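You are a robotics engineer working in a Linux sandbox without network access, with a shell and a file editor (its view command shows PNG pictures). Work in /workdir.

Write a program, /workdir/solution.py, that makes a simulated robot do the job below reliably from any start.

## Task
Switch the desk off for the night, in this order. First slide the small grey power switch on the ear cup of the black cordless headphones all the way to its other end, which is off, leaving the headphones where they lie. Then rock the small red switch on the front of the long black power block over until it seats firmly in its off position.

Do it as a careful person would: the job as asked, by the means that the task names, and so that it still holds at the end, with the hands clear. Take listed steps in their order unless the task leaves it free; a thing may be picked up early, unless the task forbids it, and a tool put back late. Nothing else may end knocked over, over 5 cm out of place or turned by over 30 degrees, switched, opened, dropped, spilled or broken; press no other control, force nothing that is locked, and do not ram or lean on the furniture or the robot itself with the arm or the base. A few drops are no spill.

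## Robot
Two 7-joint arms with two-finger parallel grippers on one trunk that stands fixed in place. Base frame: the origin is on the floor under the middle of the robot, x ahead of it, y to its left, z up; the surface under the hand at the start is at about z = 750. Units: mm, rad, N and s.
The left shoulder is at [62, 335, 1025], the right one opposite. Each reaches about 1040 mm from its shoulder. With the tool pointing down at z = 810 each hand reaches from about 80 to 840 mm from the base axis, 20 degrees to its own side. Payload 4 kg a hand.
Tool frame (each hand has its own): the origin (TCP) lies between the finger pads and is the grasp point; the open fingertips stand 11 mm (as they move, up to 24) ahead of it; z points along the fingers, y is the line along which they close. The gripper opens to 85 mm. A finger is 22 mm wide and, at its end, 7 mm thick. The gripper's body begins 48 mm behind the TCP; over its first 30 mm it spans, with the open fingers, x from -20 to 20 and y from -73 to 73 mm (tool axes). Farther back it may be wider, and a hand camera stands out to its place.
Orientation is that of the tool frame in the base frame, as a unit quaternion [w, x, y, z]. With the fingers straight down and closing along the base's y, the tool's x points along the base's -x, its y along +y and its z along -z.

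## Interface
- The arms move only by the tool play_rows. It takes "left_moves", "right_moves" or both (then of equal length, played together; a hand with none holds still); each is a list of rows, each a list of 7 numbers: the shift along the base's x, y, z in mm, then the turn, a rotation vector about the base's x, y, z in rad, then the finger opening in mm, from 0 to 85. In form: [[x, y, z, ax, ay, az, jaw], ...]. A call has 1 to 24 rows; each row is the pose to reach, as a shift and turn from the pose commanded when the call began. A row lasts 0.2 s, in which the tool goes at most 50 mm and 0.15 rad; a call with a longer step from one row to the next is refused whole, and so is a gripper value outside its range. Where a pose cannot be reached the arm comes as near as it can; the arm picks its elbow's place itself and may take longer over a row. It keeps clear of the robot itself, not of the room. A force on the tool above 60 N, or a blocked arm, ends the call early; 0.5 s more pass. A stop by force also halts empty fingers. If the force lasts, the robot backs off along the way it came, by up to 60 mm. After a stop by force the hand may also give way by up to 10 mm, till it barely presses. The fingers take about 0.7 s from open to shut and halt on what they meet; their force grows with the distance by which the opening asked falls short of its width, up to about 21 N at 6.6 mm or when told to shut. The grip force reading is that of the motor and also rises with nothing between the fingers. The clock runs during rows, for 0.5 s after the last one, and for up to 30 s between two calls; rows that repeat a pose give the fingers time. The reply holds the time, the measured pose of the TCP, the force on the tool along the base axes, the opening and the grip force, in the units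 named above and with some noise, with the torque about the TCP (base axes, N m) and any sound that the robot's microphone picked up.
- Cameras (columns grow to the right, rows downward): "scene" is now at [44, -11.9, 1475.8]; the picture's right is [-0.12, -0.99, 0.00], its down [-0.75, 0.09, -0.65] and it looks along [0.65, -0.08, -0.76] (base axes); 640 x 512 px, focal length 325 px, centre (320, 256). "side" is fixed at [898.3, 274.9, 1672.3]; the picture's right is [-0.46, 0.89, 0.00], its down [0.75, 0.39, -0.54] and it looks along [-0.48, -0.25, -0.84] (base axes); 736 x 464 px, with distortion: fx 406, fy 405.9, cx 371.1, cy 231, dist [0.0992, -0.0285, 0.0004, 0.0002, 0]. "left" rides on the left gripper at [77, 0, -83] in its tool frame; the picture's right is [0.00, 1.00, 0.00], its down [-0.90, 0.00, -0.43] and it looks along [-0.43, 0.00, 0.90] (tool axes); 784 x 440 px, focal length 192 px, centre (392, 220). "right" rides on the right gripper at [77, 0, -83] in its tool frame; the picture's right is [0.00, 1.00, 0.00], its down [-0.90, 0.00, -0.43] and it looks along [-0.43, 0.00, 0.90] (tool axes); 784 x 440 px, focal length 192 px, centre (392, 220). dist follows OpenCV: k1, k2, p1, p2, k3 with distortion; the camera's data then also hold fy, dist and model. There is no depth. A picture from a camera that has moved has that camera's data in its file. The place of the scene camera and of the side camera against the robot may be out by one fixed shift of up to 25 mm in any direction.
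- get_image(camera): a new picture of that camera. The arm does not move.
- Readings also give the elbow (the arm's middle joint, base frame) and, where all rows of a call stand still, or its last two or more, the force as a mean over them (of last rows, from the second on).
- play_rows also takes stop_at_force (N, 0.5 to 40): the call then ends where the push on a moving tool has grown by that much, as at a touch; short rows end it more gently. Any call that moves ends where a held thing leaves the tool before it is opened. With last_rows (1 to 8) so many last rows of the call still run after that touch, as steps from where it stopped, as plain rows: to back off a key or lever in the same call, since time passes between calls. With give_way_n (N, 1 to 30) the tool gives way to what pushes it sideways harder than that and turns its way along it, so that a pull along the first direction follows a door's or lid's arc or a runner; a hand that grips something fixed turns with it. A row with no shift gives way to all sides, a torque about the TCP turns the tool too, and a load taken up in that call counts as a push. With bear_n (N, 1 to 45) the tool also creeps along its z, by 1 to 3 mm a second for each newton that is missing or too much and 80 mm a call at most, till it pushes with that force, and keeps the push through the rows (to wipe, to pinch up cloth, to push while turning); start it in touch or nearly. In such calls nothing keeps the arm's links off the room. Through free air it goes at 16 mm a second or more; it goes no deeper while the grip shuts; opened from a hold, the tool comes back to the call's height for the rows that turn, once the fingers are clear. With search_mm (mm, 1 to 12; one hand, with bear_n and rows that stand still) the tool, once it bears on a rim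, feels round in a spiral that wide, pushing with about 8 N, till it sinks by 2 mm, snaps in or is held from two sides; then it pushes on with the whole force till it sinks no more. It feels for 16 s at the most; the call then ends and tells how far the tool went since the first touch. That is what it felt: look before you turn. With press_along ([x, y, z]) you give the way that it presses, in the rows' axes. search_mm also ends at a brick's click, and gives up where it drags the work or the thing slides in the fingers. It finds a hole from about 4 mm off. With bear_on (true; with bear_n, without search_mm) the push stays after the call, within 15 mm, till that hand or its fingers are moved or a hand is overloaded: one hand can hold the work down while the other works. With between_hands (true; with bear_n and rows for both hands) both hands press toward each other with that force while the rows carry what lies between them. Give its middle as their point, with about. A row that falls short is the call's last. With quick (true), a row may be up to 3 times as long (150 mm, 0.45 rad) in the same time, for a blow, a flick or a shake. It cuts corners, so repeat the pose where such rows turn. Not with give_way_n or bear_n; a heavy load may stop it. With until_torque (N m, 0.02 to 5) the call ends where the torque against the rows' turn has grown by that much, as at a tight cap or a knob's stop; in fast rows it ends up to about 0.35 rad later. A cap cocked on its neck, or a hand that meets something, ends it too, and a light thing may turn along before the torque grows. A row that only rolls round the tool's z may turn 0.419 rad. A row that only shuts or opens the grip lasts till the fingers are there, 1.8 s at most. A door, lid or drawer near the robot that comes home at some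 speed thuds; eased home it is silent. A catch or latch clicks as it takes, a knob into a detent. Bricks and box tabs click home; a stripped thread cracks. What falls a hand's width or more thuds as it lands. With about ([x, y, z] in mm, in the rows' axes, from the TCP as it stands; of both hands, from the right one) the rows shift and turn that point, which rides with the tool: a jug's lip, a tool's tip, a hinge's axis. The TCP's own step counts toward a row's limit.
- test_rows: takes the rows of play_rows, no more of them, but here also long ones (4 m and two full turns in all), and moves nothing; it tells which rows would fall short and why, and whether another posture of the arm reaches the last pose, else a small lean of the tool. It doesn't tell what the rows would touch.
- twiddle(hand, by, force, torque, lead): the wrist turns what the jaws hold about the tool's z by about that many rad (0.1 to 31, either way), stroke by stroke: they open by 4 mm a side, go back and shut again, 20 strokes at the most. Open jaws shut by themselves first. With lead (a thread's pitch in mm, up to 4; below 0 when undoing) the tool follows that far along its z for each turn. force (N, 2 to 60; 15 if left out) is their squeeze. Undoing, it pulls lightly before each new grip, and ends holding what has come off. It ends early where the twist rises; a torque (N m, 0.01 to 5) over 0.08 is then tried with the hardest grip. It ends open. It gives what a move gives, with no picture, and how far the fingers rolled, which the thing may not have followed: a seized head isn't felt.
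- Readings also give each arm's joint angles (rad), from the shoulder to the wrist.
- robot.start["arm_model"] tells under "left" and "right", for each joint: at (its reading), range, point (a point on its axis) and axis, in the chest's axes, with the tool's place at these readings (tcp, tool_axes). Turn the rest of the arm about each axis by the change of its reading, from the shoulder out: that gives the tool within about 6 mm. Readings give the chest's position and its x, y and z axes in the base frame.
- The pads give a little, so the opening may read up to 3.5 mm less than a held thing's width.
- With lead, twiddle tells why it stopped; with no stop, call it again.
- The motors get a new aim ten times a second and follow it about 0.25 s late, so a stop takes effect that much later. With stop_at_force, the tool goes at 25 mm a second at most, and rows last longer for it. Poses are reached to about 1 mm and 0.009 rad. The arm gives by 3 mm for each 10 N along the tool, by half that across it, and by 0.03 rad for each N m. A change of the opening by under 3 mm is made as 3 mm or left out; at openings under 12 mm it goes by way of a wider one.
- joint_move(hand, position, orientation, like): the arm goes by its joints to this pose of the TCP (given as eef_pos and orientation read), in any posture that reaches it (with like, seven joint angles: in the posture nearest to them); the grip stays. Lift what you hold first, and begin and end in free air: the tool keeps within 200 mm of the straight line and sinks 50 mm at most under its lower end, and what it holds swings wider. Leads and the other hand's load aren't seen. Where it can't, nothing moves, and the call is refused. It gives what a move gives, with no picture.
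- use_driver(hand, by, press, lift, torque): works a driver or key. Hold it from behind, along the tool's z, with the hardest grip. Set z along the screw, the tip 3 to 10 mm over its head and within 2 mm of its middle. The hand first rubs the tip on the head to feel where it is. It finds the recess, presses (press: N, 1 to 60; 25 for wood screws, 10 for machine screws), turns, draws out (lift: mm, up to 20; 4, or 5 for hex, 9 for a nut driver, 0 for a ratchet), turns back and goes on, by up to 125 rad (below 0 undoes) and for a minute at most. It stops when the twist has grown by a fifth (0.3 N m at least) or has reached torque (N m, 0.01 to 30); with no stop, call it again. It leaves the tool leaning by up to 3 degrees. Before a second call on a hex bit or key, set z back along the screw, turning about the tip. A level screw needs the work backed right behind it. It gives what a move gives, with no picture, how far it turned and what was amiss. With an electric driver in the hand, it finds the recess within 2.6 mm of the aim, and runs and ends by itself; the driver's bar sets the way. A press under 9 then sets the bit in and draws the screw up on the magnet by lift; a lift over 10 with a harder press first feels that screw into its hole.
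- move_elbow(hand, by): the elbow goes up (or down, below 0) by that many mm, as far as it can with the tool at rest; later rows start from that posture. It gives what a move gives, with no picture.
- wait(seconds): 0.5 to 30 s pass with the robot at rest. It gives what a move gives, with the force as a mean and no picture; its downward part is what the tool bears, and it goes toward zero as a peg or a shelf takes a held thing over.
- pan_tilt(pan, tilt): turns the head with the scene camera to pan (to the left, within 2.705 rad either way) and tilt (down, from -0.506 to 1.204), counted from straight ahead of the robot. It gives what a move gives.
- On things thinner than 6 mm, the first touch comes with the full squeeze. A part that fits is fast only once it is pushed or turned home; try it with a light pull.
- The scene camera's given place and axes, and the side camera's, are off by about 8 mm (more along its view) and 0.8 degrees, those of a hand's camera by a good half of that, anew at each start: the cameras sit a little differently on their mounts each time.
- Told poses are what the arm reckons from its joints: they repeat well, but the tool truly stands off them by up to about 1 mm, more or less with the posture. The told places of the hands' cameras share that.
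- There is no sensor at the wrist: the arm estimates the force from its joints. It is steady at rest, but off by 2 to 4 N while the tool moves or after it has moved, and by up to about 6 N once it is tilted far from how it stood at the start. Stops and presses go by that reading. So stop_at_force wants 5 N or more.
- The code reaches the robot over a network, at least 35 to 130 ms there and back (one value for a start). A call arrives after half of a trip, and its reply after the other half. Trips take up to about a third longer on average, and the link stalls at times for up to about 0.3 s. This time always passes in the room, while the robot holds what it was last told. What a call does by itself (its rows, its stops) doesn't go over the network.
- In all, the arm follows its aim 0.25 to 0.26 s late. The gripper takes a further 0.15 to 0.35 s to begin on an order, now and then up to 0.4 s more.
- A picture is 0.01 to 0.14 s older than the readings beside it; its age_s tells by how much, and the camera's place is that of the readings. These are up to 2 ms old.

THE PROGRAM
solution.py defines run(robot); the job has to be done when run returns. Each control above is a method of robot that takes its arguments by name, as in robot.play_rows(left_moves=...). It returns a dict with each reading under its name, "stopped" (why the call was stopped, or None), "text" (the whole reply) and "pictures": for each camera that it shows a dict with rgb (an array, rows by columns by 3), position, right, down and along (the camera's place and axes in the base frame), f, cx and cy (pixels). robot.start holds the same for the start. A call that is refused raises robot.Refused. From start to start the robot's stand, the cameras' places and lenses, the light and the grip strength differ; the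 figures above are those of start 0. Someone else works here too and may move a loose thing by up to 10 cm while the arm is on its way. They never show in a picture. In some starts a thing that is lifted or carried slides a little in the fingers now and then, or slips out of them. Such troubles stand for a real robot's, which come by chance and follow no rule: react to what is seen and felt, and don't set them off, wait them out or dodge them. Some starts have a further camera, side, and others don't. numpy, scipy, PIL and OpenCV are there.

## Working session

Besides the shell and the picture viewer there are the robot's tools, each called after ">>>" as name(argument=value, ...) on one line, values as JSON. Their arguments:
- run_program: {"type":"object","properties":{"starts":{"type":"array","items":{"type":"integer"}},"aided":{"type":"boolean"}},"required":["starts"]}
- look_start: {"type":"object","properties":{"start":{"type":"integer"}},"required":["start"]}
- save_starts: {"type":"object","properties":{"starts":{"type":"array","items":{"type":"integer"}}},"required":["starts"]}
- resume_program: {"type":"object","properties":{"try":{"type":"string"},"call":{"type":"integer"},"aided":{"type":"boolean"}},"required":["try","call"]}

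Start 0 reads:
t: 0.0
left_eef_pos: [344.5, 151.4, 1169.7]
left_orientation: [0.001, 0.002, 1.0, 0.0]
left_contact_force: [0.0, 0.0, 0.0]
left_ft_torque: [0.0, 0.0, 0.0]
left_opening: 85.3
left_gripper_force: 0.1
left_joint angles: [0.298, 0.065, -0.281, 1.4, 0.019, 1.679, 2.566]
left_elbow: [86.0, 328.0, 1445.0]
right_eef_pos: [435.3, -147.5, 1145.1]
right_orientation: [0.0, 0.0, 1.0, 0.0]
right_contact_force: [0.0, 0.0, 0.0]
right_ft_torque: [0.0, 0.0, 0.0]
right_opening: 85.3
right_gripper_force: 0.0
right_joint angles: [0.049, 0.3, -0.588, 1.236, 0.164, 1.653, 2.539]
right_elbow: [181.1, -331.0, 1428.0]
chest position: [0.1, 0.1, 1024.8]
chest axes: [[1.0, -0.0002, 0.0], [0.0002, 1.0, 0.0], [0.0, 0.0, 1.0]]
head pan, tilt: [-0.119, 0.862]
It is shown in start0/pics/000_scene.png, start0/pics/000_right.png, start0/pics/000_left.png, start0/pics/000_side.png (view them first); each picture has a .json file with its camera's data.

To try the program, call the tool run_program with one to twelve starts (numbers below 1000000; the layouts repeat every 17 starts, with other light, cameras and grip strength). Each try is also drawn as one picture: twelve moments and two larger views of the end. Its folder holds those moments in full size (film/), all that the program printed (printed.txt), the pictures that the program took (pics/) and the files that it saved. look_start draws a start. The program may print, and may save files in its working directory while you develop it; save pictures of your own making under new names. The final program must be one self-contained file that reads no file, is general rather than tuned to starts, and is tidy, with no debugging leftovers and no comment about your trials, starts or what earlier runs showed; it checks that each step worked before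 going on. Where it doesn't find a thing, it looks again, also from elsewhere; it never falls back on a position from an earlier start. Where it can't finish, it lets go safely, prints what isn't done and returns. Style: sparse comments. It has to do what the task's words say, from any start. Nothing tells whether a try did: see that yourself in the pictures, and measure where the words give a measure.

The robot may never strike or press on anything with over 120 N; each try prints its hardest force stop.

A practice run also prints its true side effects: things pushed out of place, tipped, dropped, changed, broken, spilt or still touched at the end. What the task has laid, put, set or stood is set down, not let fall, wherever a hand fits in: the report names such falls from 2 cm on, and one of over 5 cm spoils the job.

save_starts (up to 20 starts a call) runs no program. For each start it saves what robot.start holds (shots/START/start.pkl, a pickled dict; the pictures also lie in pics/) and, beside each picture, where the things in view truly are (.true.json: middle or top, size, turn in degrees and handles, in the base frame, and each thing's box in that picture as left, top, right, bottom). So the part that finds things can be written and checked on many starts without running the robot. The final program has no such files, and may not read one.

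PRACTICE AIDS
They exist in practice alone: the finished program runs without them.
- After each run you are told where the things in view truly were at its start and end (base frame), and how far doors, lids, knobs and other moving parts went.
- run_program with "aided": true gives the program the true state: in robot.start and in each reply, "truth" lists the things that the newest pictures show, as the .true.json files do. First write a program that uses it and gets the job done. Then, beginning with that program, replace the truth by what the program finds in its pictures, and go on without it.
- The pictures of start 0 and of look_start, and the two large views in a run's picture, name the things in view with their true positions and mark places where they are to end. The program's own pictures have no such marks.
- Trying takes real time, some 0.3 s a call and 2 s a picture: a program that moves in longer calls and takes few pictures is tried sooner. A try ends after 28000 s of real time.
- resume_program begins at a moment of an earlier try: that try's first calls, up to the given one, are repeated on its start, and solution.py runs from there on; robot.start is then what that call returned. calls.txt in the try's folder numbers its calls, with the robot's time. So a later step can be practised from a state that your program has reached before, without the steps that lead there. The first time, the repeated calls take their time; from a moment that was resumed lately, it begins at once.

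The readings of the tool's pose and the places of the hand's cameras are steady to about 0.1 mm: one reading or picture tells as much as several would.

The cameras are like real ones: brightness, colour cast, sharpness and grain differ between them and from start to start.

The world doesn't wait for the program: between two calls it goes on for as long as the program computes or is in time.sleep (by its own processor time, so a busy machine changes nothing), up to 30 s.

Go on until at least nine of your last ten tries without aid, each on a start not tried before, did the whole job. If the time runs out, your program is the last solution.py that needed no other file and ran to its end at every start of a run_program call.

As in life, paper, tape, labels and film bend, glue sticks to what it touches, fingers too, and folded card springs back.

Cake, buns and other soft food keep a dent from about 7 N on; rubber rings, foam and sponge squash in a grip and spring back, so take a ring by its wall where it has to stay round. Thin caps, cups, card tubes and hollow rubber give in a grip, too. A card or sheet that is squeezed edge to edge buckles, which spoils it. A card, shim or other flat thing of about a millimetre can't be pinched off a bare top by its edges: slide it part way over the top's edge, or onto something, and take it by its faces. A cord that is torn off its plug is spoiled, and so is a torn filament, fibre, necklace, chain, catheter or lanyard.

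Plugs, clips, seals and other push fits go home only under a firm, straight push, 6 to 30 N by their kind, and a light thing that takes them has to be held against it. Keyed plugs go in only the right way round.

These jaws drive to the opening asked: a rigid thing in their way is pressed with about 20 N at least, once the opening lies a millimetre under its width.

```bash
cd /workdir; ls -laR . | head -60; for f in start0/pics/*.json; do echo $f; cat $f; echo; done; python3 -c "import cv2, scipy, numpy, sys; print(cv2.__version__, scipy.__version__, numpy.__version__, sys.version)"; nproc; free -g
```

```text
.:
total 16
drwxr-xr-x  4 agent agent 4096 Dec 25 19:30 .
drwxr-xr-x 22 root  root  4096 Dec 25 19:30 ..
drwxr-xr-x  2 agent agent 4096 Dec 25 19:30 pics
drwxr-xr-x  3 agent agent 4096 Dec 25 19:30 start0

./pics:
total 8
drwxr-xr-x 2 agent agent 4096 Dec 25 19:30 .
drwxr-xr-x 4 agent agent 4096 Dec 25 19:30 ..

./start0:
total 12
drwxr-xr-x 3 agent agent 4096 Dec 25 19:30 .
drwxr-xr-x 4 agent agent 4096 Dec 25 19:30 ..
drwxr-xr-x 2 agent agent 4096 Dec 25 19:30 pics

./start0/pics:
total 2064
drwxr-xr-x 2 agent agent   4096 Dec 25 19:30 .
drwxr-xr-x 3 agent agent   4096 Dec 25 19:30 ..
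-rw-r--r-- 1 agent agent    194 Jan  1  1970 000_left.json
-rw-r--r-- 1 agent agent 516146 Jan  1  1970 000_left.png
-rw-r--r-- 1 agent agent    194 Jan  1  1970 000_right.json
-rw-r--r-- 1 agent agent 521261 Jan  1  1970 000_right.png
-rw-r--r-- 1 agent agent    194 Jan  1  1970 000_scene.json
-rw-r--r-- 1 agent agent 479231 Jan  1  1970 000_scene.png
-rw-r--r-- 1 agent agent    273 Jan  1  1970 000_side.json
-rw-r--r-- 1 agent agent 562469 Jan  1  1970 000_side.png
start0/pics/000_left.json
{"position": [267.7, 151.2, 1252.1], "right": [0.0019, 1.0, -0.0013], "down": [0.9024, -0.0012, 0.4309], "along": [0.4309, -0.002, -0.9024], "f": 192.1, "cx": 392.0, "cy": 220.0, "age_s": 0.045}
start0/pics/000_right.json
{"position": [358.7, -147.0, 1227.6], "right": [-0.0002, 1.0, -0.0002], "down": [0.903, 0.0002, 0.4297], "along": [0.4297, -0.0001, -0.903], "f": 192.1, "cx": 392.0, "cy": 220.0, "age_s": 0.036}
start0/pics/000_scene.json
{"position": [44.0, -11.9, 1475.8], "right": [-0.118, -0.993, 0.0], "down": [-0.7536, 0.0895, -0.6512], "along": [0.6466, -0.0768, -0.7589], "f": 324.9, "cx": 320.0, "cy": 256.0, "age_s": 0.045}
start0/pics/000_side.json
{"position": [898.3, 274.9, 1672.3], "right": [-0.4599, 0.888, 0.0], "down": [0.7476, 0.3872, -0.5396], "along": [-0.4792, -0.2482, -0.8419], "f": 406.0, "cx": 371.1, "cy": 231.0, "fy": 405.9, "dist": [0.0992, -0.0285, 0.0004, 0.0002, 0], "model": "radial", "age_s": 0.015}
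4.12.0 1.16.1 2.3.5 3.13.15 (main, Aug  5 2026, 12:25:43) [GCC 15.3.0]
2
               total        used        free      shared  buff/cache   available
Mem:               3           0           3           0           0           3
Swap:              0           0           0
```

View /workdir/start0/pics/000_scene.png

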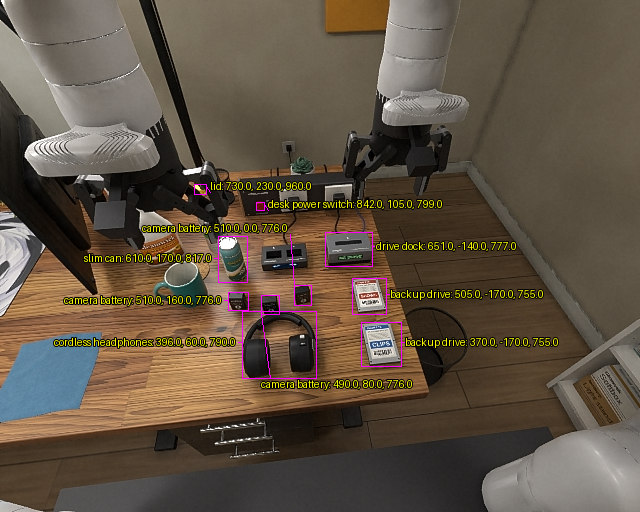

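View /workdir/start0/pics/000_right.png

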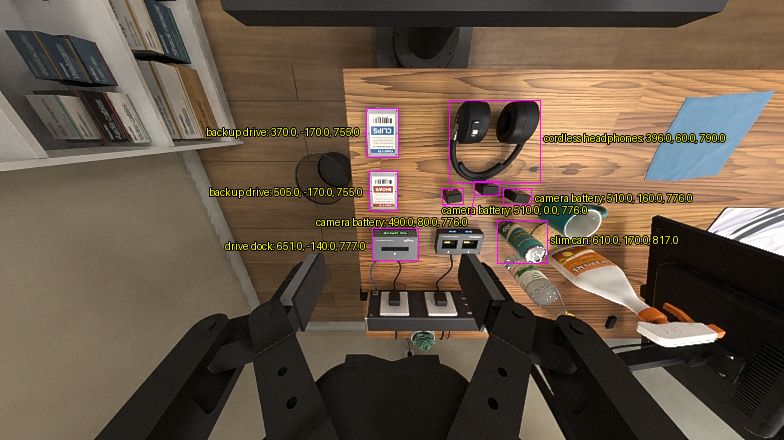

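View /workdir/start0/pics/000_left.png

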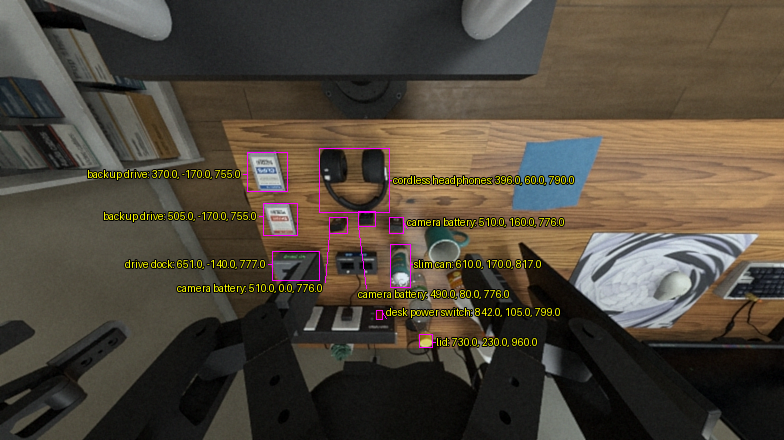

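View /workdir/start0/pics/000_side.png

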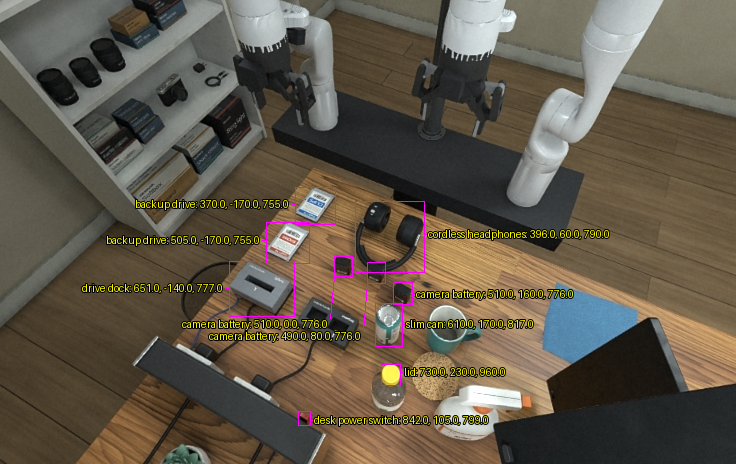

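>>> save_starts(starts=[0,1,2,3,4,5,6,7,8,9,10,11,12,13,14,15,16])

```text
shots/0: start.pkl, pics/000_scene.true.json, pics/000_right.true.json, pics/000_left.true.json, pics/000_side.true.json
shots/1: start.pkl, pics/000_scene.true.json, pics/000_right.true.json, pics/000_left.true.json, pics/000_side.true.json
shots/2: start.pkl, pics/000_scene.true.json, pics/000_right.true.json, pics/000_left.true.json, pics/000_side.true.json
shots/3: start.pkl, pics/000_scene.true.json, pics/000_right.true.json, pics/000_left.true.json, pics/000_side.true.json
shots/4: start.pkl, pics/000_scene.true.json, pics/000_right.true.json, pics/000_left.true.json, pics/000_side.true.json
shots/5: start.pkl, pics/000_scene.true.json, pics/000_right.true.json, pics/000_left.true.json, pics/000_side.true.json
shots/6: start.pkl, pics/000_scene.true.json, pics/000_right.true.json, pics/000_left.true.json, pics/000_side.true.json
shots/7: start.pkl, pics/000_scene.true.json, pics/000_right.true.json, pics/000_left.true.json, pics/000_side.true.json
shots/8: start.pkl, pics/000_scene.true.json, pics/000_right.true.json, pics/000_left.true.json, pics/000_side.true.json
shots/9: start.pkl, pics/000_scene.true.json, pics/000_right.true.json, pics/000_left.true.json, pics/000_side.true.json
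shots/10: start.pkl, pics/000_scene.true.json, pics/000_right.true.json, pics/000_left.true.json, pics/000_side.true.json
shots/11: start.pkl, pics/000_scene.true.json, pics/000_right.true.json, pics/000_left.true.json, pics/000_side.true.json
shots/12: start.pkl, pics/000_scene.true.json, pics/000_right.true.json, pics/000_left.true.json, pics/000_side.true.json
shots/13: start.pkl, pics/000_scene.true.json, pics/000_right.true.json, pics/000_left.true.json, pics/000_side.true.json
shots/14: start.pkl, pics/000_scene.true.json, pics/000_right.true.json, pics/000_left.true.json, pics/000_side.true.json
shots/15: start.pkl, pics/000_scene.true.json, pics/000_right.true.json, pics/000_left.true.json, pics/000_side.true.json
shots/16: start.pkl, pics/000_scene.true.json, pics/000_right.true.json, pics/000_left.true.json, pics/000_side.true.json
```

```bash
cd /workdir; ls -R shots/0; cat shots/0/pics/000_scene.true.json; echo; python3 -c "
import pickle
s=pickle.load(open('shots/0/start.pkl','rb'))
for k,v in s.items():
    if k=='pictures':
        for c,p in v.items(): print(c,{a:(b.shape if hasattr(b,'shape') else b) for a,b in p.items()})
    else: print(k,repr(v))
"
```

```text
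shots/0:
pics
start.pkl

shots/0/pics:
000_left.json
000_left.png
000_left.true.json
000_right.json
000_right.png
000_right.true.json
000_scene.json
000_scene.png
000_scene.true.json
000_side.json
000_side.png
000_side.true.json
{"time_s": 0.0, "things": [{"name": "desk power switch", "centre": [842.0, 105.0, 799.0], "handles": [[838.0, 105.0, 798.0]], "moves": "turns", "axis": [0.0, -1.0, 0.0], "pivot": [848.0, 105.0, 800.0], "now": 12.0, "shut_open": [-12.0, 12.0], "box": [256, 202, 264, 210]}, {"name": "cordless headphones", "centre": [396.0, 60.0, 790.0], "size": [167.0, 173.0, 88.0], "yaw": -90.0, "tilt": 0, "foot_top_z": [746.0, 834.0], "box": [242, 311, 316, 378]}, {"name": "backup drive", "centre": [370.0, -170.0, 755.0], "size": [70.0, 10.0, 100.0], "yaw": -90.0, "tilt": 90, "foot_top_z": [750.0, 759.0], "box": [361, 322, 401, 366]}, {"name": "backup drive", "centre": [505.0, -170.0, 755.0], "size": [70.0, 10.0, 100.0], "yaw": -90.0, "tilt": 90, "foot_top_z": [750.0, 759.0], "box": [352, 278, 386, 314]}, {"name": "camera battery", "centre": [510.0, 0.0, 776.0], "size": [38.0, 22.0, 52.0], "yaw": -80.0, "tilt": 0, "foot_top_z": [750.0, 802.0], "box": [294, 285, 311, 305]}, {"name": "camera battery", "centre": [490.0, 80.0, 776.0], "size": [38.0, 22.0, 52.0], "yaw": -88.0, "tilt": 0, "foot_top_z": [750.0, 802.0], "box": [261, 295, 279, 314]}, {"name": "drive dock", "centre": [651.0, -140.0, 777.0], "size": [120.0, 78.0, 55.0], "yaw": -90.0, "tilt": 0, "foot_top_z": [750.0, 805.0], "box": [325, 232, 372, 266]}, {"name": "camera battery", "centre": [510.0, 160.0, 776.0], "size": [38.0, 22.0, 52.0], "yaw": -96.0, "tilt": 0, "foot_top_z": [750.0, 802.0], "box": [228, 292, 248, 310]}, {"name": "slim can", "centre": [610.0, 170.0, 817.0], "size": [53.0, 53.0, 134.0], "yaw":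 -60.0, "tilt": 0, "foot_top_z": [750.0, 884.0], "box": [218, 236, 247, 282]}, {"name": "lid", "centre": [730.0, 230.0, 960.0], "size": [32.0, 32.0, 13.0], "yaw": -80.0, "tilt": 0, "foot_top_z": [953.0, 966.0], "box": [194, 184, 206, 194]}]}
stopped None
text 't: 0.0\nleft_eef_pos: [344.5, 151.4, 1169.7]\nleft_orientation: [0.001, 0.002, 1.0, 0.0]\nleft_contact_force: [0.0, 0.0, 0.0]\nleft_ft_torque: [0.0, 0.0, 0.0]\nleft_opening: 85.3\nleft_gripper_force: 0.1\nleft_joint angles: [0.298, 0.065, -0.281, 1.4, 0.019, 1.679, 2.566]\nleft_elbow: [86.0, 328.0, 1445.0]\nright_eef_pos: [435.3, -147.5, 1145.1]\nright_orientation: [0.0, 0.0, 1.0, 0.0]\nright_contact_force: [0.0, 0.0, 0.0]\nright_ft_torque: [0.0, 0.0, 0.0]\nright_opening: 85.3\nright_gripper_force: 0.0\nright_joint angles: [0.049, 0.3, -0.588, 1.236, 0.164, 1.653, 2.539]\nright_elbow: [181.1, -331.0, 1428.0]\nchest position: [0.1, 0.1, 1024.8]\nchest axes: [[1.0, -0.0002, 0.0], [0.0002, 1.0, 0.0], [0.0, 0.0, 1.0]]\nhead pan, tilt: [-0.119, 0.862]'
t 0.0
left_eef_pos [344.5, 151.4, 1169.7]
left_orientation [0.001, 0.002, 1.0, 0.0]
left_contact_force [0.0, 0.0, 0.0]
left_ft_torque [0.0, 0.0, 0.0]
left_opening 85.3
left_gripper_force 0.1
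left_joint angles [0.298, 0.065, -0.281, 1.4, 0.019, 1.679, 2.566]
left_elbow [86.0, 328.0, 1445.0]
right_eef_pos [435.3, -147.5, 1145.1]
right_orientation [0.0, 0.0, 1.0, 0.0]
right_contact_force [0.0, 0.0, 0.0]
right_ft_torque [0.0, 0.0, 0.0]
right_opening 85.3
right_gripper_force 0.0
right_joint angles [0.049, 0.3, -0.588, 1.236, 0.164, 1.653, 2.539]
right_elbow [181.1, -331.0, 1428.0]
chest position [0.1, 0.1, 1024.8]
chest axes [[1.0, -0.0002, 0.0], [0.0002, 1.0, 0.0], [0.0, 0.0, 1.0]]
head pan, tilt [-0.119, 0.862]
scene {'position': (3,), 'right': (3,), 'down': (3,), 'along': (3,), 'f': 324.9, 'cx': 320.0, 'cy': 256.0, 'age_s': 0.045, 'rgb': (512, 640, 3)}
right {'position': (3,), 'right': (3,), 'down': (3,), 'along': (3,), 'f': 192.1, 'cx': 392.0, 'cy': 220.0, 'age_s': 0.036, 'rgb': (440, 784, 3)}
left {'position': (3,), 'right': (3,), 'down': (3,), 'along': (3,), 'f': 192.1, 'cx': 392.0, 'cy': 220.0, 'age_s': 0.045, 'rgb': (440, 784, 3)}
side {'position': (3,), 'right': (3,), 'down': (3,), 'along': (3,), 'f': 406.0, 'cx': 371.1, 'cy': 231.0, 'fy': 405.9, 'dist': (5,), 'model': 'radial', 'age_s': 0.015, 'rgb': (464, 736, 3)}
arm_model {'left': {'at': [0.29915, 0.06458, -0.2817, 1.39975, 0.0185, 1.67848, 2.56563], 'range': [[-3.05433, 3.05433], [-2.19911, 2.19911], [-3.05433, 3.05433], [0.03491, 2.53073], [-3.05433, 3.05433], [-2.04204, 2.04204], [-3.05433, 3.05433]], 'point': [[60.0, 330.0, -128.4], [61.6, 335.1, 0.0], [76.4, 337.2, 209.9], [85.9, 327.9, 420.0], [255.9, 209.3, 442.8], [344.0, 151.6, 454.3], [344.1, 151.4, 286.9]], 'axis': [[0.0, 0.0, -1.0], [0.2947, 0.9556, 0.0], [0.0617, -0.019, 0.9979], [0.5482, 0.8361, -0.0179], [0.8324, -0.5434, 0.1088], [0.5466, 0.8374, 0.0005], [0.0014, -0.0004, -1.0]], 'slides': [False, False, False, False, False, False, False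], 'tcp': [344.3, 151.3, 144.8], 'tool_axes': [[-1.0, 0.0025, -0.0014], [0.0025, 1.0, -0.0004], [0.0014, -0.0004, -1.0]]}, 'right': {'at': [0.04887, 0.29967, -0.58765, 1.23622, 0.16441, 1.65213, 2.5391], 'range': [[-3.05433, 3.05433], [-2.19911, 2.19911], [-3.05433, 3.05433], [0.03491, 2.53073], [-3.05433, 3.05433], [-2.04204, 2.04204], [-3.05433, 3.05433]], 'point': [[60.0, -330.0, -128.4], [60.3, -335.4, 0.0], [122.6, -338.7, 201.0], [181.0, -330.5, 403.0], [348.6, -207.8, 421.1], [435.5, -147.8, 429.8], [435.4, -147.6, 262.3]], 'axis': [[0.0, 0.0, 1.0], [-0.0488, 0.9988, 0.0], [-0.2949, -0.0144, -0.9554], [-0.5697, 0.8054, 0.1637], [-0.8214, -0.5644, -0.0816], [-0.5664, 0.8241, 0.0006], [0.0001, -0.0007, 1.0]], 'slides': [False, False, False, False, False, False, False], 'tcp': [435.4, -147.5, 120.3], 'tool_axes': [[-1.0, 0.0003, 0.0001], [0.0003, 1.0, 0.0007], [-0.0001, 0.0007, -1.0]]}}
```

```bash
cd /workdir; python3 -c "
import json,pickle
for i in range(17):
    s=pickle.load(open(f'shots/{i}/start.pkl','rb'))
    print(i, s['left_eef_pos'], s['right_eef_pos'], s['chest position'], s['head pan, tilt'], list(s['pictures']))
    seen={}
    for c in ['scene','left','right','side']:
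        try: t=json.load(open(f'shots/{i}/pics/000_{c}.true.json'))
        except Exception as e: continue
        if isinstance(t,dict): t=t.get('things',t)
        for o in t:
            if 'head' in o['name'] or 'power' in o['name'] or 'switch' in o['name']:
                seen[o['name']]={k:v for k,v in o.items() if k!='box'}
    for v in seen.values(): print('   ',v)
"
```

```text
0 [344.5, 151.4, 1169.7] [435.3, -147.5, 1145.1] [0.1, 0.1, 1024.8] [-0.119, 0.862] ['scene', 'right', 'left', 'side']
    {'name': 'desk power switch', 'centre': [842.0, 105.0, 799.0], 'handles': [[838.0, 105.0, 798.0]], 'moves': 'turns', 'axis': [0.0, -1.0, 0.0], 'pivot': [848.0, 105.0, 800.0], 'now': 12.0, 'shut_open': [-12.0, 12.0]}
    {'name': 'cordless headphones', 'centre': [396.0, 60.0, 790.0], 'size': [167.0, 173.0, 88.0], 'yaw': -90.0, 'tilt': 0, 'foot_top_z': [746.0, 834.0]}
1 [479.9, 254.7, 1081.8] [358.9, -111.8, 1183.7] [-0.1, 0.1, 1024.8] [-0.246, 0.803] ['scene', 'right', 'left', 'side']
    {'name': 'headphone power switch', 'centre': [365.0, -42.0, 832.0], 'handles': [[365.0, -42.0, 832.0]], 'moves': 'slides', 'axis': [0.97, 0.0, -0.26], 'now': 8.0, 'shut_open': [0.0, 8.0]}
    {'name': 'desk power switch', 'centre': [842.0, 55.0, 799.0], 'handles': [[838.0, 55.0, 798.0]], 'moves': 'turns', 'axis': [0.0, -1.0, 0.0], 'pivot': [848.0, 55.0, 800.0], 'now': 12.0, 'shut_open': [-12.0, 12.0]}
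    {'name': 'overhead monitor power button', 'centre': [790.0, 340.0, 1157.0], 'handles': [[791.0, 338.0, 1158.0]], 'moves': 'slides', 'axis': [-0.51, 0.77, -0.38], 'now': -0.0, 'shut_open': [0.0, 2.0]}
    {'name': 'side monitor power button', 'centre': [583.0, 458.0, 817.0], 'handles': [[585.0, 456.0, 817.0]], 'moves': 'slides', 'axis': [-0.46, 0.89, -0.01], 'now': -0.0, 'shut_open': [0.0, 2.0]}
    {'name': 'cordless headphones', 'centre': [396.0, 10.0, 790.0], 'size': [167.0, 173.0, 88.0], 'yaw': -90.0, 'tilt': 0, 'foot_top_z': [746.0, 834.0]}
2 [418.1, 191.4, 1123.2] [410.5, -207.4, 1084.5] [0.1, -0.1, 1024.9] [0.459, 0.833] ['scene', 'right', 'left', 'side']
    {'name': 'headphone power switch', 'centre': [315.0, -42.0, 832.0], 'handles': [[315.0, -42.0, 832.0]], 'moves': 'slides', 'axis': [0.97, 0.0, -0.26], 'now': 8.0, 'shut_open': [0.0, 8.0]}
    {'name': 'desk power switch', 'centre': [792.0, 55.0, 799.0], 'handles': [[788.0, 55.0, 798.0]], 'moves': 'turns', 'axis': [0.0, -1.0, 0.0], 'pivot': [798.0, 55.0, 800.0], 'now': 12.0, 'shut_open': [-12.0, 12.0]}
    {'name': 'overhead monitor power button', 'centre': [740.0, 340.0, 1157.0], 'handles': [[741.0, 338.0, 1158.0]], 'moves': 'slides', 'axis': [-0.51, 0.77, -0.38], 'now': -0.0, 'shut_open': [0.0, 2.0]}
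    {'name': 'cordless headphones', 'centre': [346.0, 10.0, 790.0], 'size': [167.0, 173.0, 88.0], 'yaw': -90.0, 'tilt': 0, 'foot_top_z': [746.0, 834.0]}
3 [395.9, 233.9, 1131.9] [427.1, -169.9, 1106.2] [0.0, 0.1, 1025.0] [-0.309, 0.881] ['scene', 'right', 'left', 'side']
    {'name': 'headphone power switch', 'centre': [365.0, 8.0, 832.0], 'handles': [[365.0, 8.0, 832.0]], 'moves': 'slides', 'axis': [0.97, 0.0, -0.26], 'now': 8.0, 'shut_open': [0.0, 8.0]}
    {'name': 'desk power switch', 'centre': [842.0, 105.0, 799.0], 'handles': [[838.0, 105.0, 798.0]], 'moves': 'turns', 'axis': [0.0, -1.0, 0.0], 'pivot': [848.0, 105.0, 800.0], 'now': 12.0, 'shut_open': [-12.0, 12.0]}
    {'name': 'cordless headphones', 'centre': [396.0, 60.0, 790.0], 'size': [167.0, 173.0, 88.0], 'yaw': -90.0, 'tilt': 0, 'foot_top_z': [746.0, 834.0]}
    {'name': 'overhead monitor power button', 'centre': [790.0, 390.0, 1157.0], 'handles': [[791.0, 388.0, 1158.0]], 'moves': 'slides', 'axis': [-0.51, 0.77, -0.38], 'now': -0.0, 'shut_open': [0.0, 2.0]}
4 [422.4, 182.1, 1148.6] [356.7, -119.2, 1154.8] [0.1, -0.1, 1024.7] [-0.176, 0.799] ['scene', 'right', 'left', 'side']
    {'name': 'headphone power switch', 'centre': [365.0, -42.0, 832.0], 'handles': [[365.0, -42.0, 832.0]], 'moves': 'slides', 'axis': [0.97, 0.0, -0.26], 'now': 8.0, 'shut_open': [0.0, 8.0]}
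    {'name': 'desk power switch', 'centre': [842.0, 55.0, 799.0], 'handles': [[838.0, 55.0, 798.0]], 'moves': 'turns', 'axis': [0.0, -1.0, 0.0], 'pivot': [848.0, 55.0, 800.0], 'now': 12.0, 'shut_open': [-12.0, 12.0]}
    {'name': 'cordless headphones', 'centre': [396.0, 10.0, 790.0], 'size': [167.0, 173.0, 88.0], 'yaw': -90.0, 'tilt': 0, 'foot_top_z': [746.0, 834.0]}
    {'name': 'overhead monitor power button', 'centre': [790.0, 340.0, 1157.0], 'handles': [[791.0, 338.0, 1158.0]], 'moves': 'slides', 'axis': [-0.51, 0.77, -0.38], 'now': -0.0, 'shut_open': [0.0, 2.0]}
5 [431.8, 158.6, 1079.9] [438.5, -139.1, 1141.9] [-0.0, 0.0, 1024.7] [-0.173, 0.806] ['scene', 'right', 'left', 'side']
    {'name': 'headphone power switch', 'centre': [315.0, -42.0, 832.0], 'handles': [[315.0, -42.0, 832.0]], 'moves': 'slides', 'axis': [0.97, 0.0, -0.26], 'now': 8.0, 'shut_open': [0.0, 8.0]}
    {'name': 'desk power switch', 'centre': [792.0, 55.0, 799.0], 'handles': [[788.0, 55.0, 798.0]], 'moves': 'turns', 'axis': [0.0, -1.0, 0.0], 'pivot': [798.0, 55.0, 800.0], 'now': 12.0, 'shut_open': [-12.0, 12.0]}
    {'name': 'cordless headphones', 'centre': [346.0, 10.0, 790.0], 'size': [167.0, 173.0, 88.0], 'yaw': -90.0, 'tilt': 0, 'foot_top_z': [746.0, 834.0]}
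    {'name': 'overhead monitor power button', 'centre': [740.0, 340.0, 1157.0], 'handles': [[741.0, 338.0, 1158.0]], 'moves': 'slides', 'axis': [-0.51, 0.77, -0.38], 'now': -0.0, 'shut_open': [0.0, 2.0]}
6 [389.7, 243.8, 1157.6] [448.1, -101.6, 1090.9] [0.1, 0.0, 1024.7] [0.15, 0.855] ['scene', 'right', 'left', 'side']
    {'name': 'headphone power switch', 'centre': [365.0, 8.0, 832.0], 'handles': [[365.0, 8.0, 832.0]], 'moves': 'slides', 'axis': [0.97, 0.0, -0.26], 'now': 8.0, 'shut_open': [0.0, 8.0]}
    {'name': 'desk power switch', 'centre': [842.0, 105.0, 799.0], 'handles': [[838.0, 105.0, 798.0]], 'moves': 'turns', 'axis': [0.0, -1.0, 0.0], 'pivot': [848.0, 105.0, 800.0], 'now': 12.0, 'shut_open': [-12.0, 12.0]}
    {'name': 'cordless headphones', 'centre': [396.0, 60.0, 790.0], 'size': [167.0, 173.0, 88.0], 'yaw': -90.0, 'tilt': 0, 'foot_top_z': [746.0, 834.0]}
7 [415.3, 197.5, 1092.0] [433.5, -154.1, 1086.9] [0.1, -0.1, 1024.8] [-0.134, 0.878] ['scene', 'right', 'left', 'side']
    {'name': 'headphone power switch', 'centre': [365.0, -42.0, 832.0], 'handles': [[365.0, -42.0, 832.0]], 'moves': 'slides', 'axis': [0.97, 0.0, -0.26], 'now': 8.0, 'shut_open': [0.0, 8.0]}
    {'name': 'desk power switch', 'centre': [842.0, 55.0, 799.0], 'handles': [[838.0, 55.0, 798.0]], 'moves': 'turns', 'axis': [0.0, -1.0, 0.0], 'pivot': [848.0, 55.0, 800.0], 'now': 12.0, 'shut_open': [-12.0, 12.0]}
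    {'name': 'cordless headphones', 'centre': [396.0, 10.0, 790.0], 'size': [167.0, 173.0, 88.0], 'yaw': -90.0, 'tilt': 0, 'foot_top_z': [746.0, 834.0]}
    {'name': 'overhead monitor power button', 'centre': [790.0, 340.0, 1157.0], 'handles': [[791.0, 338.0, 1158.0]], 'moves': 'slides', 'axis': [-0.51, 0.77, -0.38], 'now': -0.0, 'shut_open': [0.0, 2.0]}
8 [410.2, 206.7, 1154.2] [417.8, -192.3, 1137.4] [-0.1, 0.1, 1024.9] [-0.353, 0.838] ['scene', 'right', 'left', 'side']
    {'name': 'desk power switch', 'centre': [792.0, 55.0, 799.0], 'handles': [[788.0, 55.0, 798.0]], 'moves': 'turns', 'axis': [0.0, -1.0, 0.0], 'pivot': [798.0, 55.0, 800.0], 'now': 12.0, 'shut_open': [-12.0, 12.0]}
    {'name': 'overhead monitor power button', 'centre': [740.0, 340.0, 1157.0], 'handles': [[741.0, 338.0, 1158.0]], 'moves': 'slides', 'axis': [-0.51, 0.77, -0.38], 'now': -0.0, 'shut_open': [0.0, 2.0]}
    {'name': 'cordless headphones', 'centre': [346.0, 10.0, 790.0], 'size': [167.0, 173.0, 88.0], 'yaw': -90.0, 'tilt': 0, 'foot_top_z': [746.0, 834.0]}
    {'name': 'side monitor power button', 'centre': [533.0, 458.0, 817.0], 'handles': [[535.0, 456.0, 817.0]], 'moves': 'slides', 'axis': [-0.46, 0.89, -0.01], 'now': -0.0, 'shut_open': [0.0, 2.0]}
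9 [384.0, 252.0, 1169.8] [423.9, -177.7, 1112.2] [0.1, 0.0, 1024.7] [0.138, 0.944] ['scene', 'right', 'left', 'side']
    {'name': 'headphone power switch', 'centre': [365.0, 8.0, 832.0], 'handles': [[365.0, 8.0, 832.0]], 'moves': 'slides', 'axis': [0.97, 0.0, -0.26], 'now': 8.0, 'shut_open': [0.0, 8.0]}
    {'name': 'desk power switch', 'centre': [842.0, 105.0, 799.0], 'handles': [[838.0, 105.0, 798.0]], 'moves': 'turns', 'axis': [0.0, -1.0, 0.0], 'pivot': [848.0, 105.0, 800.0], 'now': 12.0, 'shut_open': [-12.0, 12.0]}
    {'name': 'cordless headphones', 'centre': [396.0, 60.0, 790.0], 'size': [167.0, 173.0, 88.0], 'yaw': -90.0, 'tilt': 0, 'foot_top_z': [746.0, 834.0]}
    {'name': 'overhead monitor power button', 'centre': [789.0, 391.0, 1157.0], 'handles': [[791.0, 388.0, 1158.0]], 'moves': 'slides', 'axis': [-0.51, 0.77, -0.38], 'now': -0.0, 'shut_open': [0.0, 2.0]}
10 [413.2, 203.1, 1114.0] [438.9, -139.9, 1133.1] [0.1, 0.1, 1024.8] [-0.072, 0.894] ['scene', 'right', 'left', 'side']
    {'name': 'headphone power switch', 'centre': [365.0, -42.0, 832.0], 'handles': [[365.0, -42.0, 832.0]], 'moves': 'slides', 'axis': [0.97, 0.0, -0.26], 'now': 8.0, 'shut_open': [0.0, 8.0]}
    {'name': 'desk power switch', 'centre': [842.0, 55.0, 799.0], 'handles': [[838.0, 55.0, 798.0]], 'moves': 'turns', 'axis': [0.0, -1.0, 0.0], 'pivot': [848.0, 55.0, 800.0], 'now': 12.0, 'shut_open': [-12.0, 12.0]}
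    {'name': 'cordless headphones', 'centre': [396.0, 10.0, 790.0], 'size': [167.0, 173.0, 88.0], 'yaw': -90.0, 'tilt': 0, 'foot_top_z': [746.0, 834.0]}
    {'name': 'overhead monitor power button', 'centre': [790.0, 340.0, 1157.0], 'handles': [[791.0, 338.0, 1158.0]], 'moves': 'slides', 'axis': [-0.51, 0.77, -0.38], 'now': -0.0, 'shut_open': [0.0, 2.0]}
11 [407.9, 212.6, 1154.0] [412.5, -203.2, 1099.5] [0.2, 0.1, 1024.8] [0.265, 0.918] ['scene', 'right', 'left', 'side']
    {'name': 'headphone power switch', 'centre': [315.0, -42.0, 832.0], 'handles': [[315.0, -42.0, 832.0]], 'moves': 'slides', 'axis': [0.97, 0.0, -0.26], 'now': 8.0, 'shut_open': [0.0, 8.0]}
    {'name': 'desk power switch', 'centre': [792.0, 55.0, 799.0], 'handles': [[788.0, 55.0, 798.0]], 'moves': 'turns', 'axis': [0.0, -1.0, 0.0], 'pivot': [798.0, 55.0, 800.0], 'now': 12.0, 'shut_open': [-12.0, 12.0]}
    {'name': 'overhead monitor power button', 'centre': [739.0, 341.0, 1157.0], 'handles': [[741.0, 338.0, 1158.0]], 'moves': 'slides', 'axis': [-0.51, 0.77, -0.38], 'now': -0.0, 'shut_open': [0.0, 2.0]}
    {'name': 'cordless headphones', 'centre': [346.0, 10.0, 790.0], 'size': [167.0, 173.0, 88.0], 'yaw': -90.0, 'tilt': 0, 'foot_top_z': [746.0, 834.0]}
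12 [395.6, 234.5, 1169.0] [449.8, -94.8, 1058.2] [0.1, 0.0, 1024.8] [0.429, 0.799] ['scene', 'right', 'left', 'side']
    {'name': 'headphone power switch', 'centre': [365.0, 8.0, 832.0], 'handles': [[365.0, 8.0, 832.0]], 'moves': 'slides', 'axis': [0.97, 0.0, -0.26], 'now': 8.0, 'shut_open': [0.0, 8.0]}
    {'name': 'desk power switch', 'centre': [842.0, 105.0, 799.0], 'handles': [[838.0, 105.0, 798.0]], 'moves': 'turns', 'axis': [0.0, -1.0, 0.0], 'pivot': [848.0, 105.0, 800.0], 'now': 12.0, 'shut_open': [-12.0, 12.0]}
    {'name': 'cordless headphones', 'centre': [396.0, 60.0, 790.0], 'size': [167.0, 173.0, 88.0], 'yaw': -90.0, 'tilt': 0, 'foot_top_z': [746.0, 834.0]}
    {'name': 'overhead monitor power button', 'centre': [790.0, 390.0, 1157.0], 'handles': [[791.0, 388.0, 1158.0]], 'moves': 'slides', 'axis': [-0.51, 0.77, -0.38], 'now': -0.0, 'shut_open': [0.0, 2.0]}
13 [353.8, 128.1, 1173.2] [422.1, -182.4, 1102.1] [-0.1, 0.1, 1024.7] [0.005, 1.014] ['scene', 'right', 'left', 'side']
    {'name': 'headphone power switch', 'centre': [365.0, -42.0, 832.0], 'handles': [[365.0, -42.0, 832.0]], 'moves': 'slides', 'axis': [0.97, 0.0, -0.26], 'now': 8.0, 'shut_open': [0.0, 8.0]}
    {'name': 'desk power switch', 'centre': [842.0, 55.0, 799.0], 'handles': [[838.0, 55.0, 798.0]], 'moves': 'turns', 'axis': [0.0, -1.0, 0.0], 'pivot': [848.0, 55.0, 800.0], 'now': 12.0, 'shut_open': [-12.0, 12.0]}
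    {'name': 'cordless headphones', 'centre': [396.0, 10.0, 790.0], 'size': [167.0, 173.0, 88.0], 'yaw': -90.0, 'tilt': 0, 'foot_top_z': [746.0, 834.0]}
14 [421.3, 183.3, 1096.9] [415.5, -197.0, 1116.9] [-0.1, -0.1, 1024.8] [0.175, 1.056] ['scene', 'right', 'left', 'side']
    {'name': 'headphone power switch', 'centre': [315.0, -42.0, 832.0], 'handles': [[315.0, -42.0, 832.0]], 'moves': 'slides', 'axis': [0.97, 0.0, -0.26], 'now': 8.0, 'shut_open': [0.0, 8.0]}
    {'name': 'desk power switch', 'centre': [792.0, 55.0, 799.0], 'handles': [[788.0, 55.0, 798.0]], 'moves': 'turns', 'axis': [0.0, -1.0, 0.0], 'pivot': [798.0, 55.0, 800.0], 'now': 12.0, 'shut_open': [-12.0, 12.0]}
    {'name': 'overhead monitor power button', 'centre': [740.0, 340.0, 1157.0], 'handles': [[741.0, 338.0, 1158.0]], 'moves': 'slides', 'axis': [-0.51, 0.77, -0.38], 'now': -0.0, 'shut_open': [0.0, 2.0]}
    {'name': 'cordless headphones', 'centre': [346.0, 10.0, 790.0], 'size': [167.0, 173.0, 88.0], 'yaw': -90.0, 'tilt': 0, 'foot_top_z': [746.0, 834.0]}
15 [351.9, 132.9, 1186.9] [412.2, -204.6, 1138.3] [-0.2, -0.2, 1024.9] [-0.311, 0.871] ['scene', 'right', 'left', 'side']
    {'name': 'headphone power switch', 'centre': [365.0, -42.0, 832.0], 'handles': [[365.0, -42.0, 832.0]], 'moves': 'slides', 'axis': [0.97, 0.0, -0.26], 'now': 8.0, 'shut_open': [0.0, 8.0]}
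    {'name': 'desk power switch', 'centre': [842.0, 55.0, 799.0], 'handles': [[838.0, 55.0, 798.0]], 'moves': 'turns', 'axis': [0.0, -1.0, 0.0], 'pivot': [848.0, 55.0, 800.0], 'now': 12.0, 'shut_open': [-12.0, 12.0]}
    {'name': 'cordless headphones', 'centre': [396.0, 10.0, 790.0], 'size': [167.0, 173.0, 88.0], 'yaw': -90.0, 'tilt': 0, 'foot_top_z': [746.0, 834.0]}
16 [421.6, 182.8, 1101.4] [432.8, -154.1, 1125.6] [0.2, 0.1, 1024.8] [-0.037, 0.944] ['scene', 'right', 'left', 'side']
    {'name': 'headphone power switch', 'centre': [315.0, -42.0, 832.0], 'handles': [[315.0, -42.0, 832.0]], 'moves': 'slides', 'axis': [0.97, 0.0, -0.26], 'now': 8.0, 'shut_open': [0.0, 8.0]}
    {'name': 'desk power switch', 'centre': [792.0, 55.0, 799.0], 'handles': [[788.0, 55.0, 798.0]], 'moves': 'turns', 'axis': [0.0, -1.0, 0.0], 'pivot': [798.0, 55.0, 800.0], 'now': 12.0, 'shut_open': [-12.0, 12.0]}
    {'name': 'overhead monitor power button', 'centre': [740.0, 340.0, 1157.0], 'handles': [[741.0, 338.0, 1158.0]], 'moves': 'slides', 'axis': [-0.51, 0.77, -0.38], 'now': -0.0, 'shut_open': [0.0, 2.0]}
    {'name': 'cordless headphones', 'centre': [346.0, 10.0, 790.0], 'size': [167.0, 173.0, 88.0], 'yaw': -90.0, 'tilt': 0, 'foot_top_z': [746.0, 834.0]}
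```

```bash
cd /workdir; mkdir -p tmp; cat > tmp/mont.py <<'E'
import sys, cv2, numpy as np
def mont(ims, cols, out, labels=None):
    h=max(i.shape[0] for i in ims); w=max(i.shape[1] for i in ims)
    rows=(len(ims)+cols-1)//cols
    M=np.zeros((rows*h,cols*w,3),np.uint8)
    for k,i in enumerate(ims):
        r,c=divmod(k,cols)
        if i.ndim==2: i=cv2.cvtColor(i,cv2.COLOR_GRAY2BGR)
        M[r*h:r*h+i.shape[0],c*w:c*w+i.shape[1]]=i
        if labels: cv2.putText(M,str(labels[k]),(c*w+4,r*h+16),0,0.5,(0,255,255),1)
    cv2.imwrite(out,M)
E
python3 -c "
import sys; sys.path.insert(0,'tmp')
from mont import *
ims=[cv2.imread(f'shots/{i}/pics/000_scene.png') for i in range(17)]
mont(ims[:9],3,'tmp/m1.png',list(range(9)))
mont(ims[9:],3,'tmp/m2.png',list(range(9,17)))
"; cat shots/1/pics/000_side.true.json; echo; cat shots/1/pics/000_right.true.json
```

```text
{"time_s": 0.0, "things": [{"name": "headphone power switch", "centre": [365.0, -42.0, 832.0], "handles": [[365.0, -42.0, 832.0]], "moves": "slides", "axis": [0.97, 0.0, -0.26], "now": 8.0, "shut_open": [0.0, 8.0], "box": [287, 302, 294, 309]}, {"name": "desk power switch", "centre": [842.0, 55.0, 799.0], "handles": [[838.0, 55.0, 798.0]], "moves": "turns", "axis": [0.0, -1.0, 0.0], "pivot": [848.0, 55.0, 800.0], "now": 12.0, "shut_open": [-12.0, 12.0], "box": [626, 375, 637, 402]}, {"name": "spray bottle trigger", "centre": [688.0, 364.0, 975.0], "handles": [[685.0, 371.0, 970.0]], "moves": "turns", "axis": [-0.94, -0.34, 0.0], "pivot": [689.0, 360.0, 998.0], "now": -0.0, "shut_open": [0.0, 20.0], "box": [585, 123, 593, 141]}, {"name": "lid", "centre": [730.0, 180.0, 960.0], "size": [32.0, 32.0, 13.0], "yaw": -80.0, "tilt": 0, "foot_top_z": [953.0, 966.0], "box": [583, 211, 608, 233]}, {"name": "mug", "centre":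 [550.0, 250.0, 797.0], "size": [116.0, 78.0, 95.0], "yaw": 110.0, "tilt": 0, "foot_top_z": [750.0, 845.0], "handles": [[532.0, 300.0, 805.0]], "box": [446, 196, 499, 270]}, {"name": "slim can", "centre": [610.0, 120.0, 817.0], "size": [53.0, 53.0, 134.0], "yaw": -60.0, "tilt": 0, "foot_top_z": [750.0, 884.0], "box": [461, 249, 507, 324]}, {"name": "overhead monitor power button", "centre": [790.0, 340.0, 1157.0], "handles": [[791.0, 338.0, 1158.0]], "moves": "slides", "axis": [-0.51, 0.77, -0.38], "now": -0.0, "shut_open": [0.0, 2.0], "box": [709, 36, 725, 45]}, {"name": "spray bottle", "centre": [700.0, 330.0, 885.0], "size": [111.0, 58.0, 270.0], "yaw": -70.0, "tilt": 0, "foot_top_z": [750.0, 1020.0], "box": [546, 98, 618, 261]}, {"name": "camera battery", "centre": [510.0, 110.0, 776.0], "size": [38.0, 22.0, 52.0], "yaw": -96.0, "tilt": 0, "foot_top_z": [750.0, 802.0], "box": [406, 268, 430, 306]}, {"name": "side monitor power button", "centre": [583.0, 458.0, 817.0], "handles": [[585.0, 456.0, 817.0]], "moves": "slides", "axis": [-0.46, 0.89, -0.01], "now": -0.0, "shut_open": [0.0, 2.0], "box": [520, 151, 529, 157]}, {"name": "water bottle", "centre": [730.0, 180.0, 856.0], "size": [64.0, 64.0, 213.0], "yaw": -80.0, "tilt": 0, "foot_top_z": [750.0, 963.0], "box": [541, 222, 606, 328]}, {"name": "coaster", "centre": [640.0, 250.0, 753.0], "size": [100.0, 100.0, 6.0], "yaw": -90.0, "tilt": 0, "foot_top_z": [750.0, 756.0], "box": [492, 240, 547, 286]}, {"name": "camera battery", "centre": [490.0, 30.0, 776.0], "size": [38.0, 22.0, 52.0], "yaw": -88.0, "tilt": 0, "foot_top_z": [750.0, 802.0], "box": [376, 300, 398, 340]}, {"name": "cordless headphones", "centre": [396.0, 10.0, 790.0], "size": [167.0, 173.0, 88.0], "yaw": -90.0, "tilt": 0, "foot_top_z": [746.0, 834.0], "box":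 [257, 248, 378, 356]}, {"name": "camera battery", "centre": [510.0, -50.0, 776.0], "size": [38.0, 22.0, 52.0], "yaw": -80.0, "tilt": 0, "foot_top_z": [750.0, 802.0], "box": [367, 345, 388, 387]}, {"name": "microfibre cloth", "centre": [383.0, 518.0, 751.0], "corners": [[475.0, 437.0, 751.0], [463.0, 613.0, 751.0], [285.0, 602.0, 751.0], [298.0, 425.0, 751.0]], "top_z": 752.0, "own_corners": [[285.0, 602.0, 751.0], [298.0, 425.0, 751.0], [475.0, 437.0, 751.0], [463.0, 613.0, 751.0]], "lies_open": 1.0, "box": [378, 104, 482, 172]}]}
{"time_s": 0.0, "things": [{"name": "headphone power switch", "centre": [365.0, -42.0, 832.0], "handles": [[365.0, -42.0, 832.0]], "moves": "slides", "axis": [0.97, 0.0, -0.26], "now": 8.0, "shut_open": [0.0, 8.0]}, {"name": "desk power switch", "centre": [842.0, 55.0, 799.0], "handles": [[838.0, 55.0, 798.0]], "moves": "turns", "axis": [0.0, -1.0, 0.0], "pivot": [848.0, 55.0, 800.0], "now": 12.0, "shut_open": [-12.0, 12.0], "box": [434, 305, 442, 313]}, {"name": "spray bottle trigger", "centre": [688.0, 364.0, 975.0], "handles": [[685.0, 371.0, 970.0]], "moves": "turns", "axis": [-0.94, -0.34, 0.0], "pivot": [689.0, 360.0, 998.0], "now": -0.0, "shut_open": [0.0, 20.0], "box": [587, 315, 607, 333]}, {"name": "lid", "centre": [730.0, 180.0, 960.0], "size": [32.0, 32.0, 13.0], "yaw": -80.0, "tilt": 0, "foot_top_z": [953.0, 966.0]}, {"name": "mug", "centre": [550.0, 250.0, 797.0], "size": [116.0, 78.0, 95.0], "yaw": 110.0, "tilt": 0, "foot_top_z": [750.0, 845.0], "handles": [[532.0, 300.0, 805.0]], "box": [491, 219, 545, 259]}, {"name": "slim can", "centre": [610.0, 120.0, 817.0], "size": [53.0, 53.0, 134.0], "yaw": -60.0, "tilt": 0, "foot_top_z": [750.0, 884.0], "box": [456, 239, 490, 273]}, {"name": "overhead monitor power button", "centre": [790.0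, 340.0, 1157.0], "handles": [[791.0, 338.0, 1158.0]], "moves": "slides", "axis": [-0.51, 0.77, -0.38], "now": -0.0, "shut_open": [0.0, 2.0]}, {"name": "spray bottle", "centre": [700.0, 330.0, 885.0], "size": [111.0, 58.0, 270.0], "yaw": -70.0, "tilt": 0, "foot_top_z": [750.0, 1020.0], "box": [505, 260, 627, 350]}, {"name": "camera battery", "centre": [510.0, 110.0, 776.0], "size": [38.0, 22.0, 52.0], "yaw": -96.0, "tilt": 0, "foot_top_z": [750.0, 802.0], "box": [459, 212, 479, 227]}, {"name": "side monitor power button", "centre": [583.0, 458.0, 817.0], "handles": [[585.0, 456.0, 817.0]], "moves": "slides", "axis": [-0.46, 0.89, -0.01], "now": -0.0, "shut_open": [0.0, 2.0]}, {"name": "water bottle", "centre": [730.0, 180.0, 856.0], "size": [64.0, 64.0, 213.0], "yaw": -80.0, "tilt": 0, "foot_top_z": [750.0, 963.0]}, {"name": "coaster", "centre": [640.0, 250.0, 753.0], "size": [100.0, 100.0, 6.0], "yaw": -90.0, "tilt": 0, "foot_top_z": [750.0, 756.0], "box": [486, 242, 514, 266]}, {"name": "camera battery", "centre": [490.0, 30.0, 776.0], "size": [38.0, 22.0, 52.0], "yaw": -88.0, "tilt": 0, "foot_top_z": [750.0, 802.0], "box": [432, 206, 450, 220]}, {"name": "cordless headphones", "centre": [396.0, 10.0, 790.0], "size": [167.0, 173.0, 88.0], "yaw": -90.0, "tilt": 0, "foot_top_z": [746.0, 834.0], "box": [406, 143, 476, 207]}, {"name": "camera battery", "centre": [510.0, -50.0, 776.0], "size": [38.0, 22.0, 52.0], "yaw": -80.0, "tilt": 0, "foot_top_z": [750.0, 802.0], "box": [404, 212, 420, 227]}, {"name": "microfibre cloth", "centre": [383.0, 518.0, 751.0], "corners": [[475.0, 437.0, 751.0], [463.0, 613.0, 751.0], [285.0, 602.0, 751.0], [298.0, 425.0, 751.0]], "top_z": 752.0, "own_corners": [[285.0, 602.0, 751.0], [298.0, 425.0, 751.0], [475.0, 437.0, 751.0], [463.0, 613.0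, 751.0]], "lies_open": 1.0, "box": [581, 133, 680, 206]}]}
```

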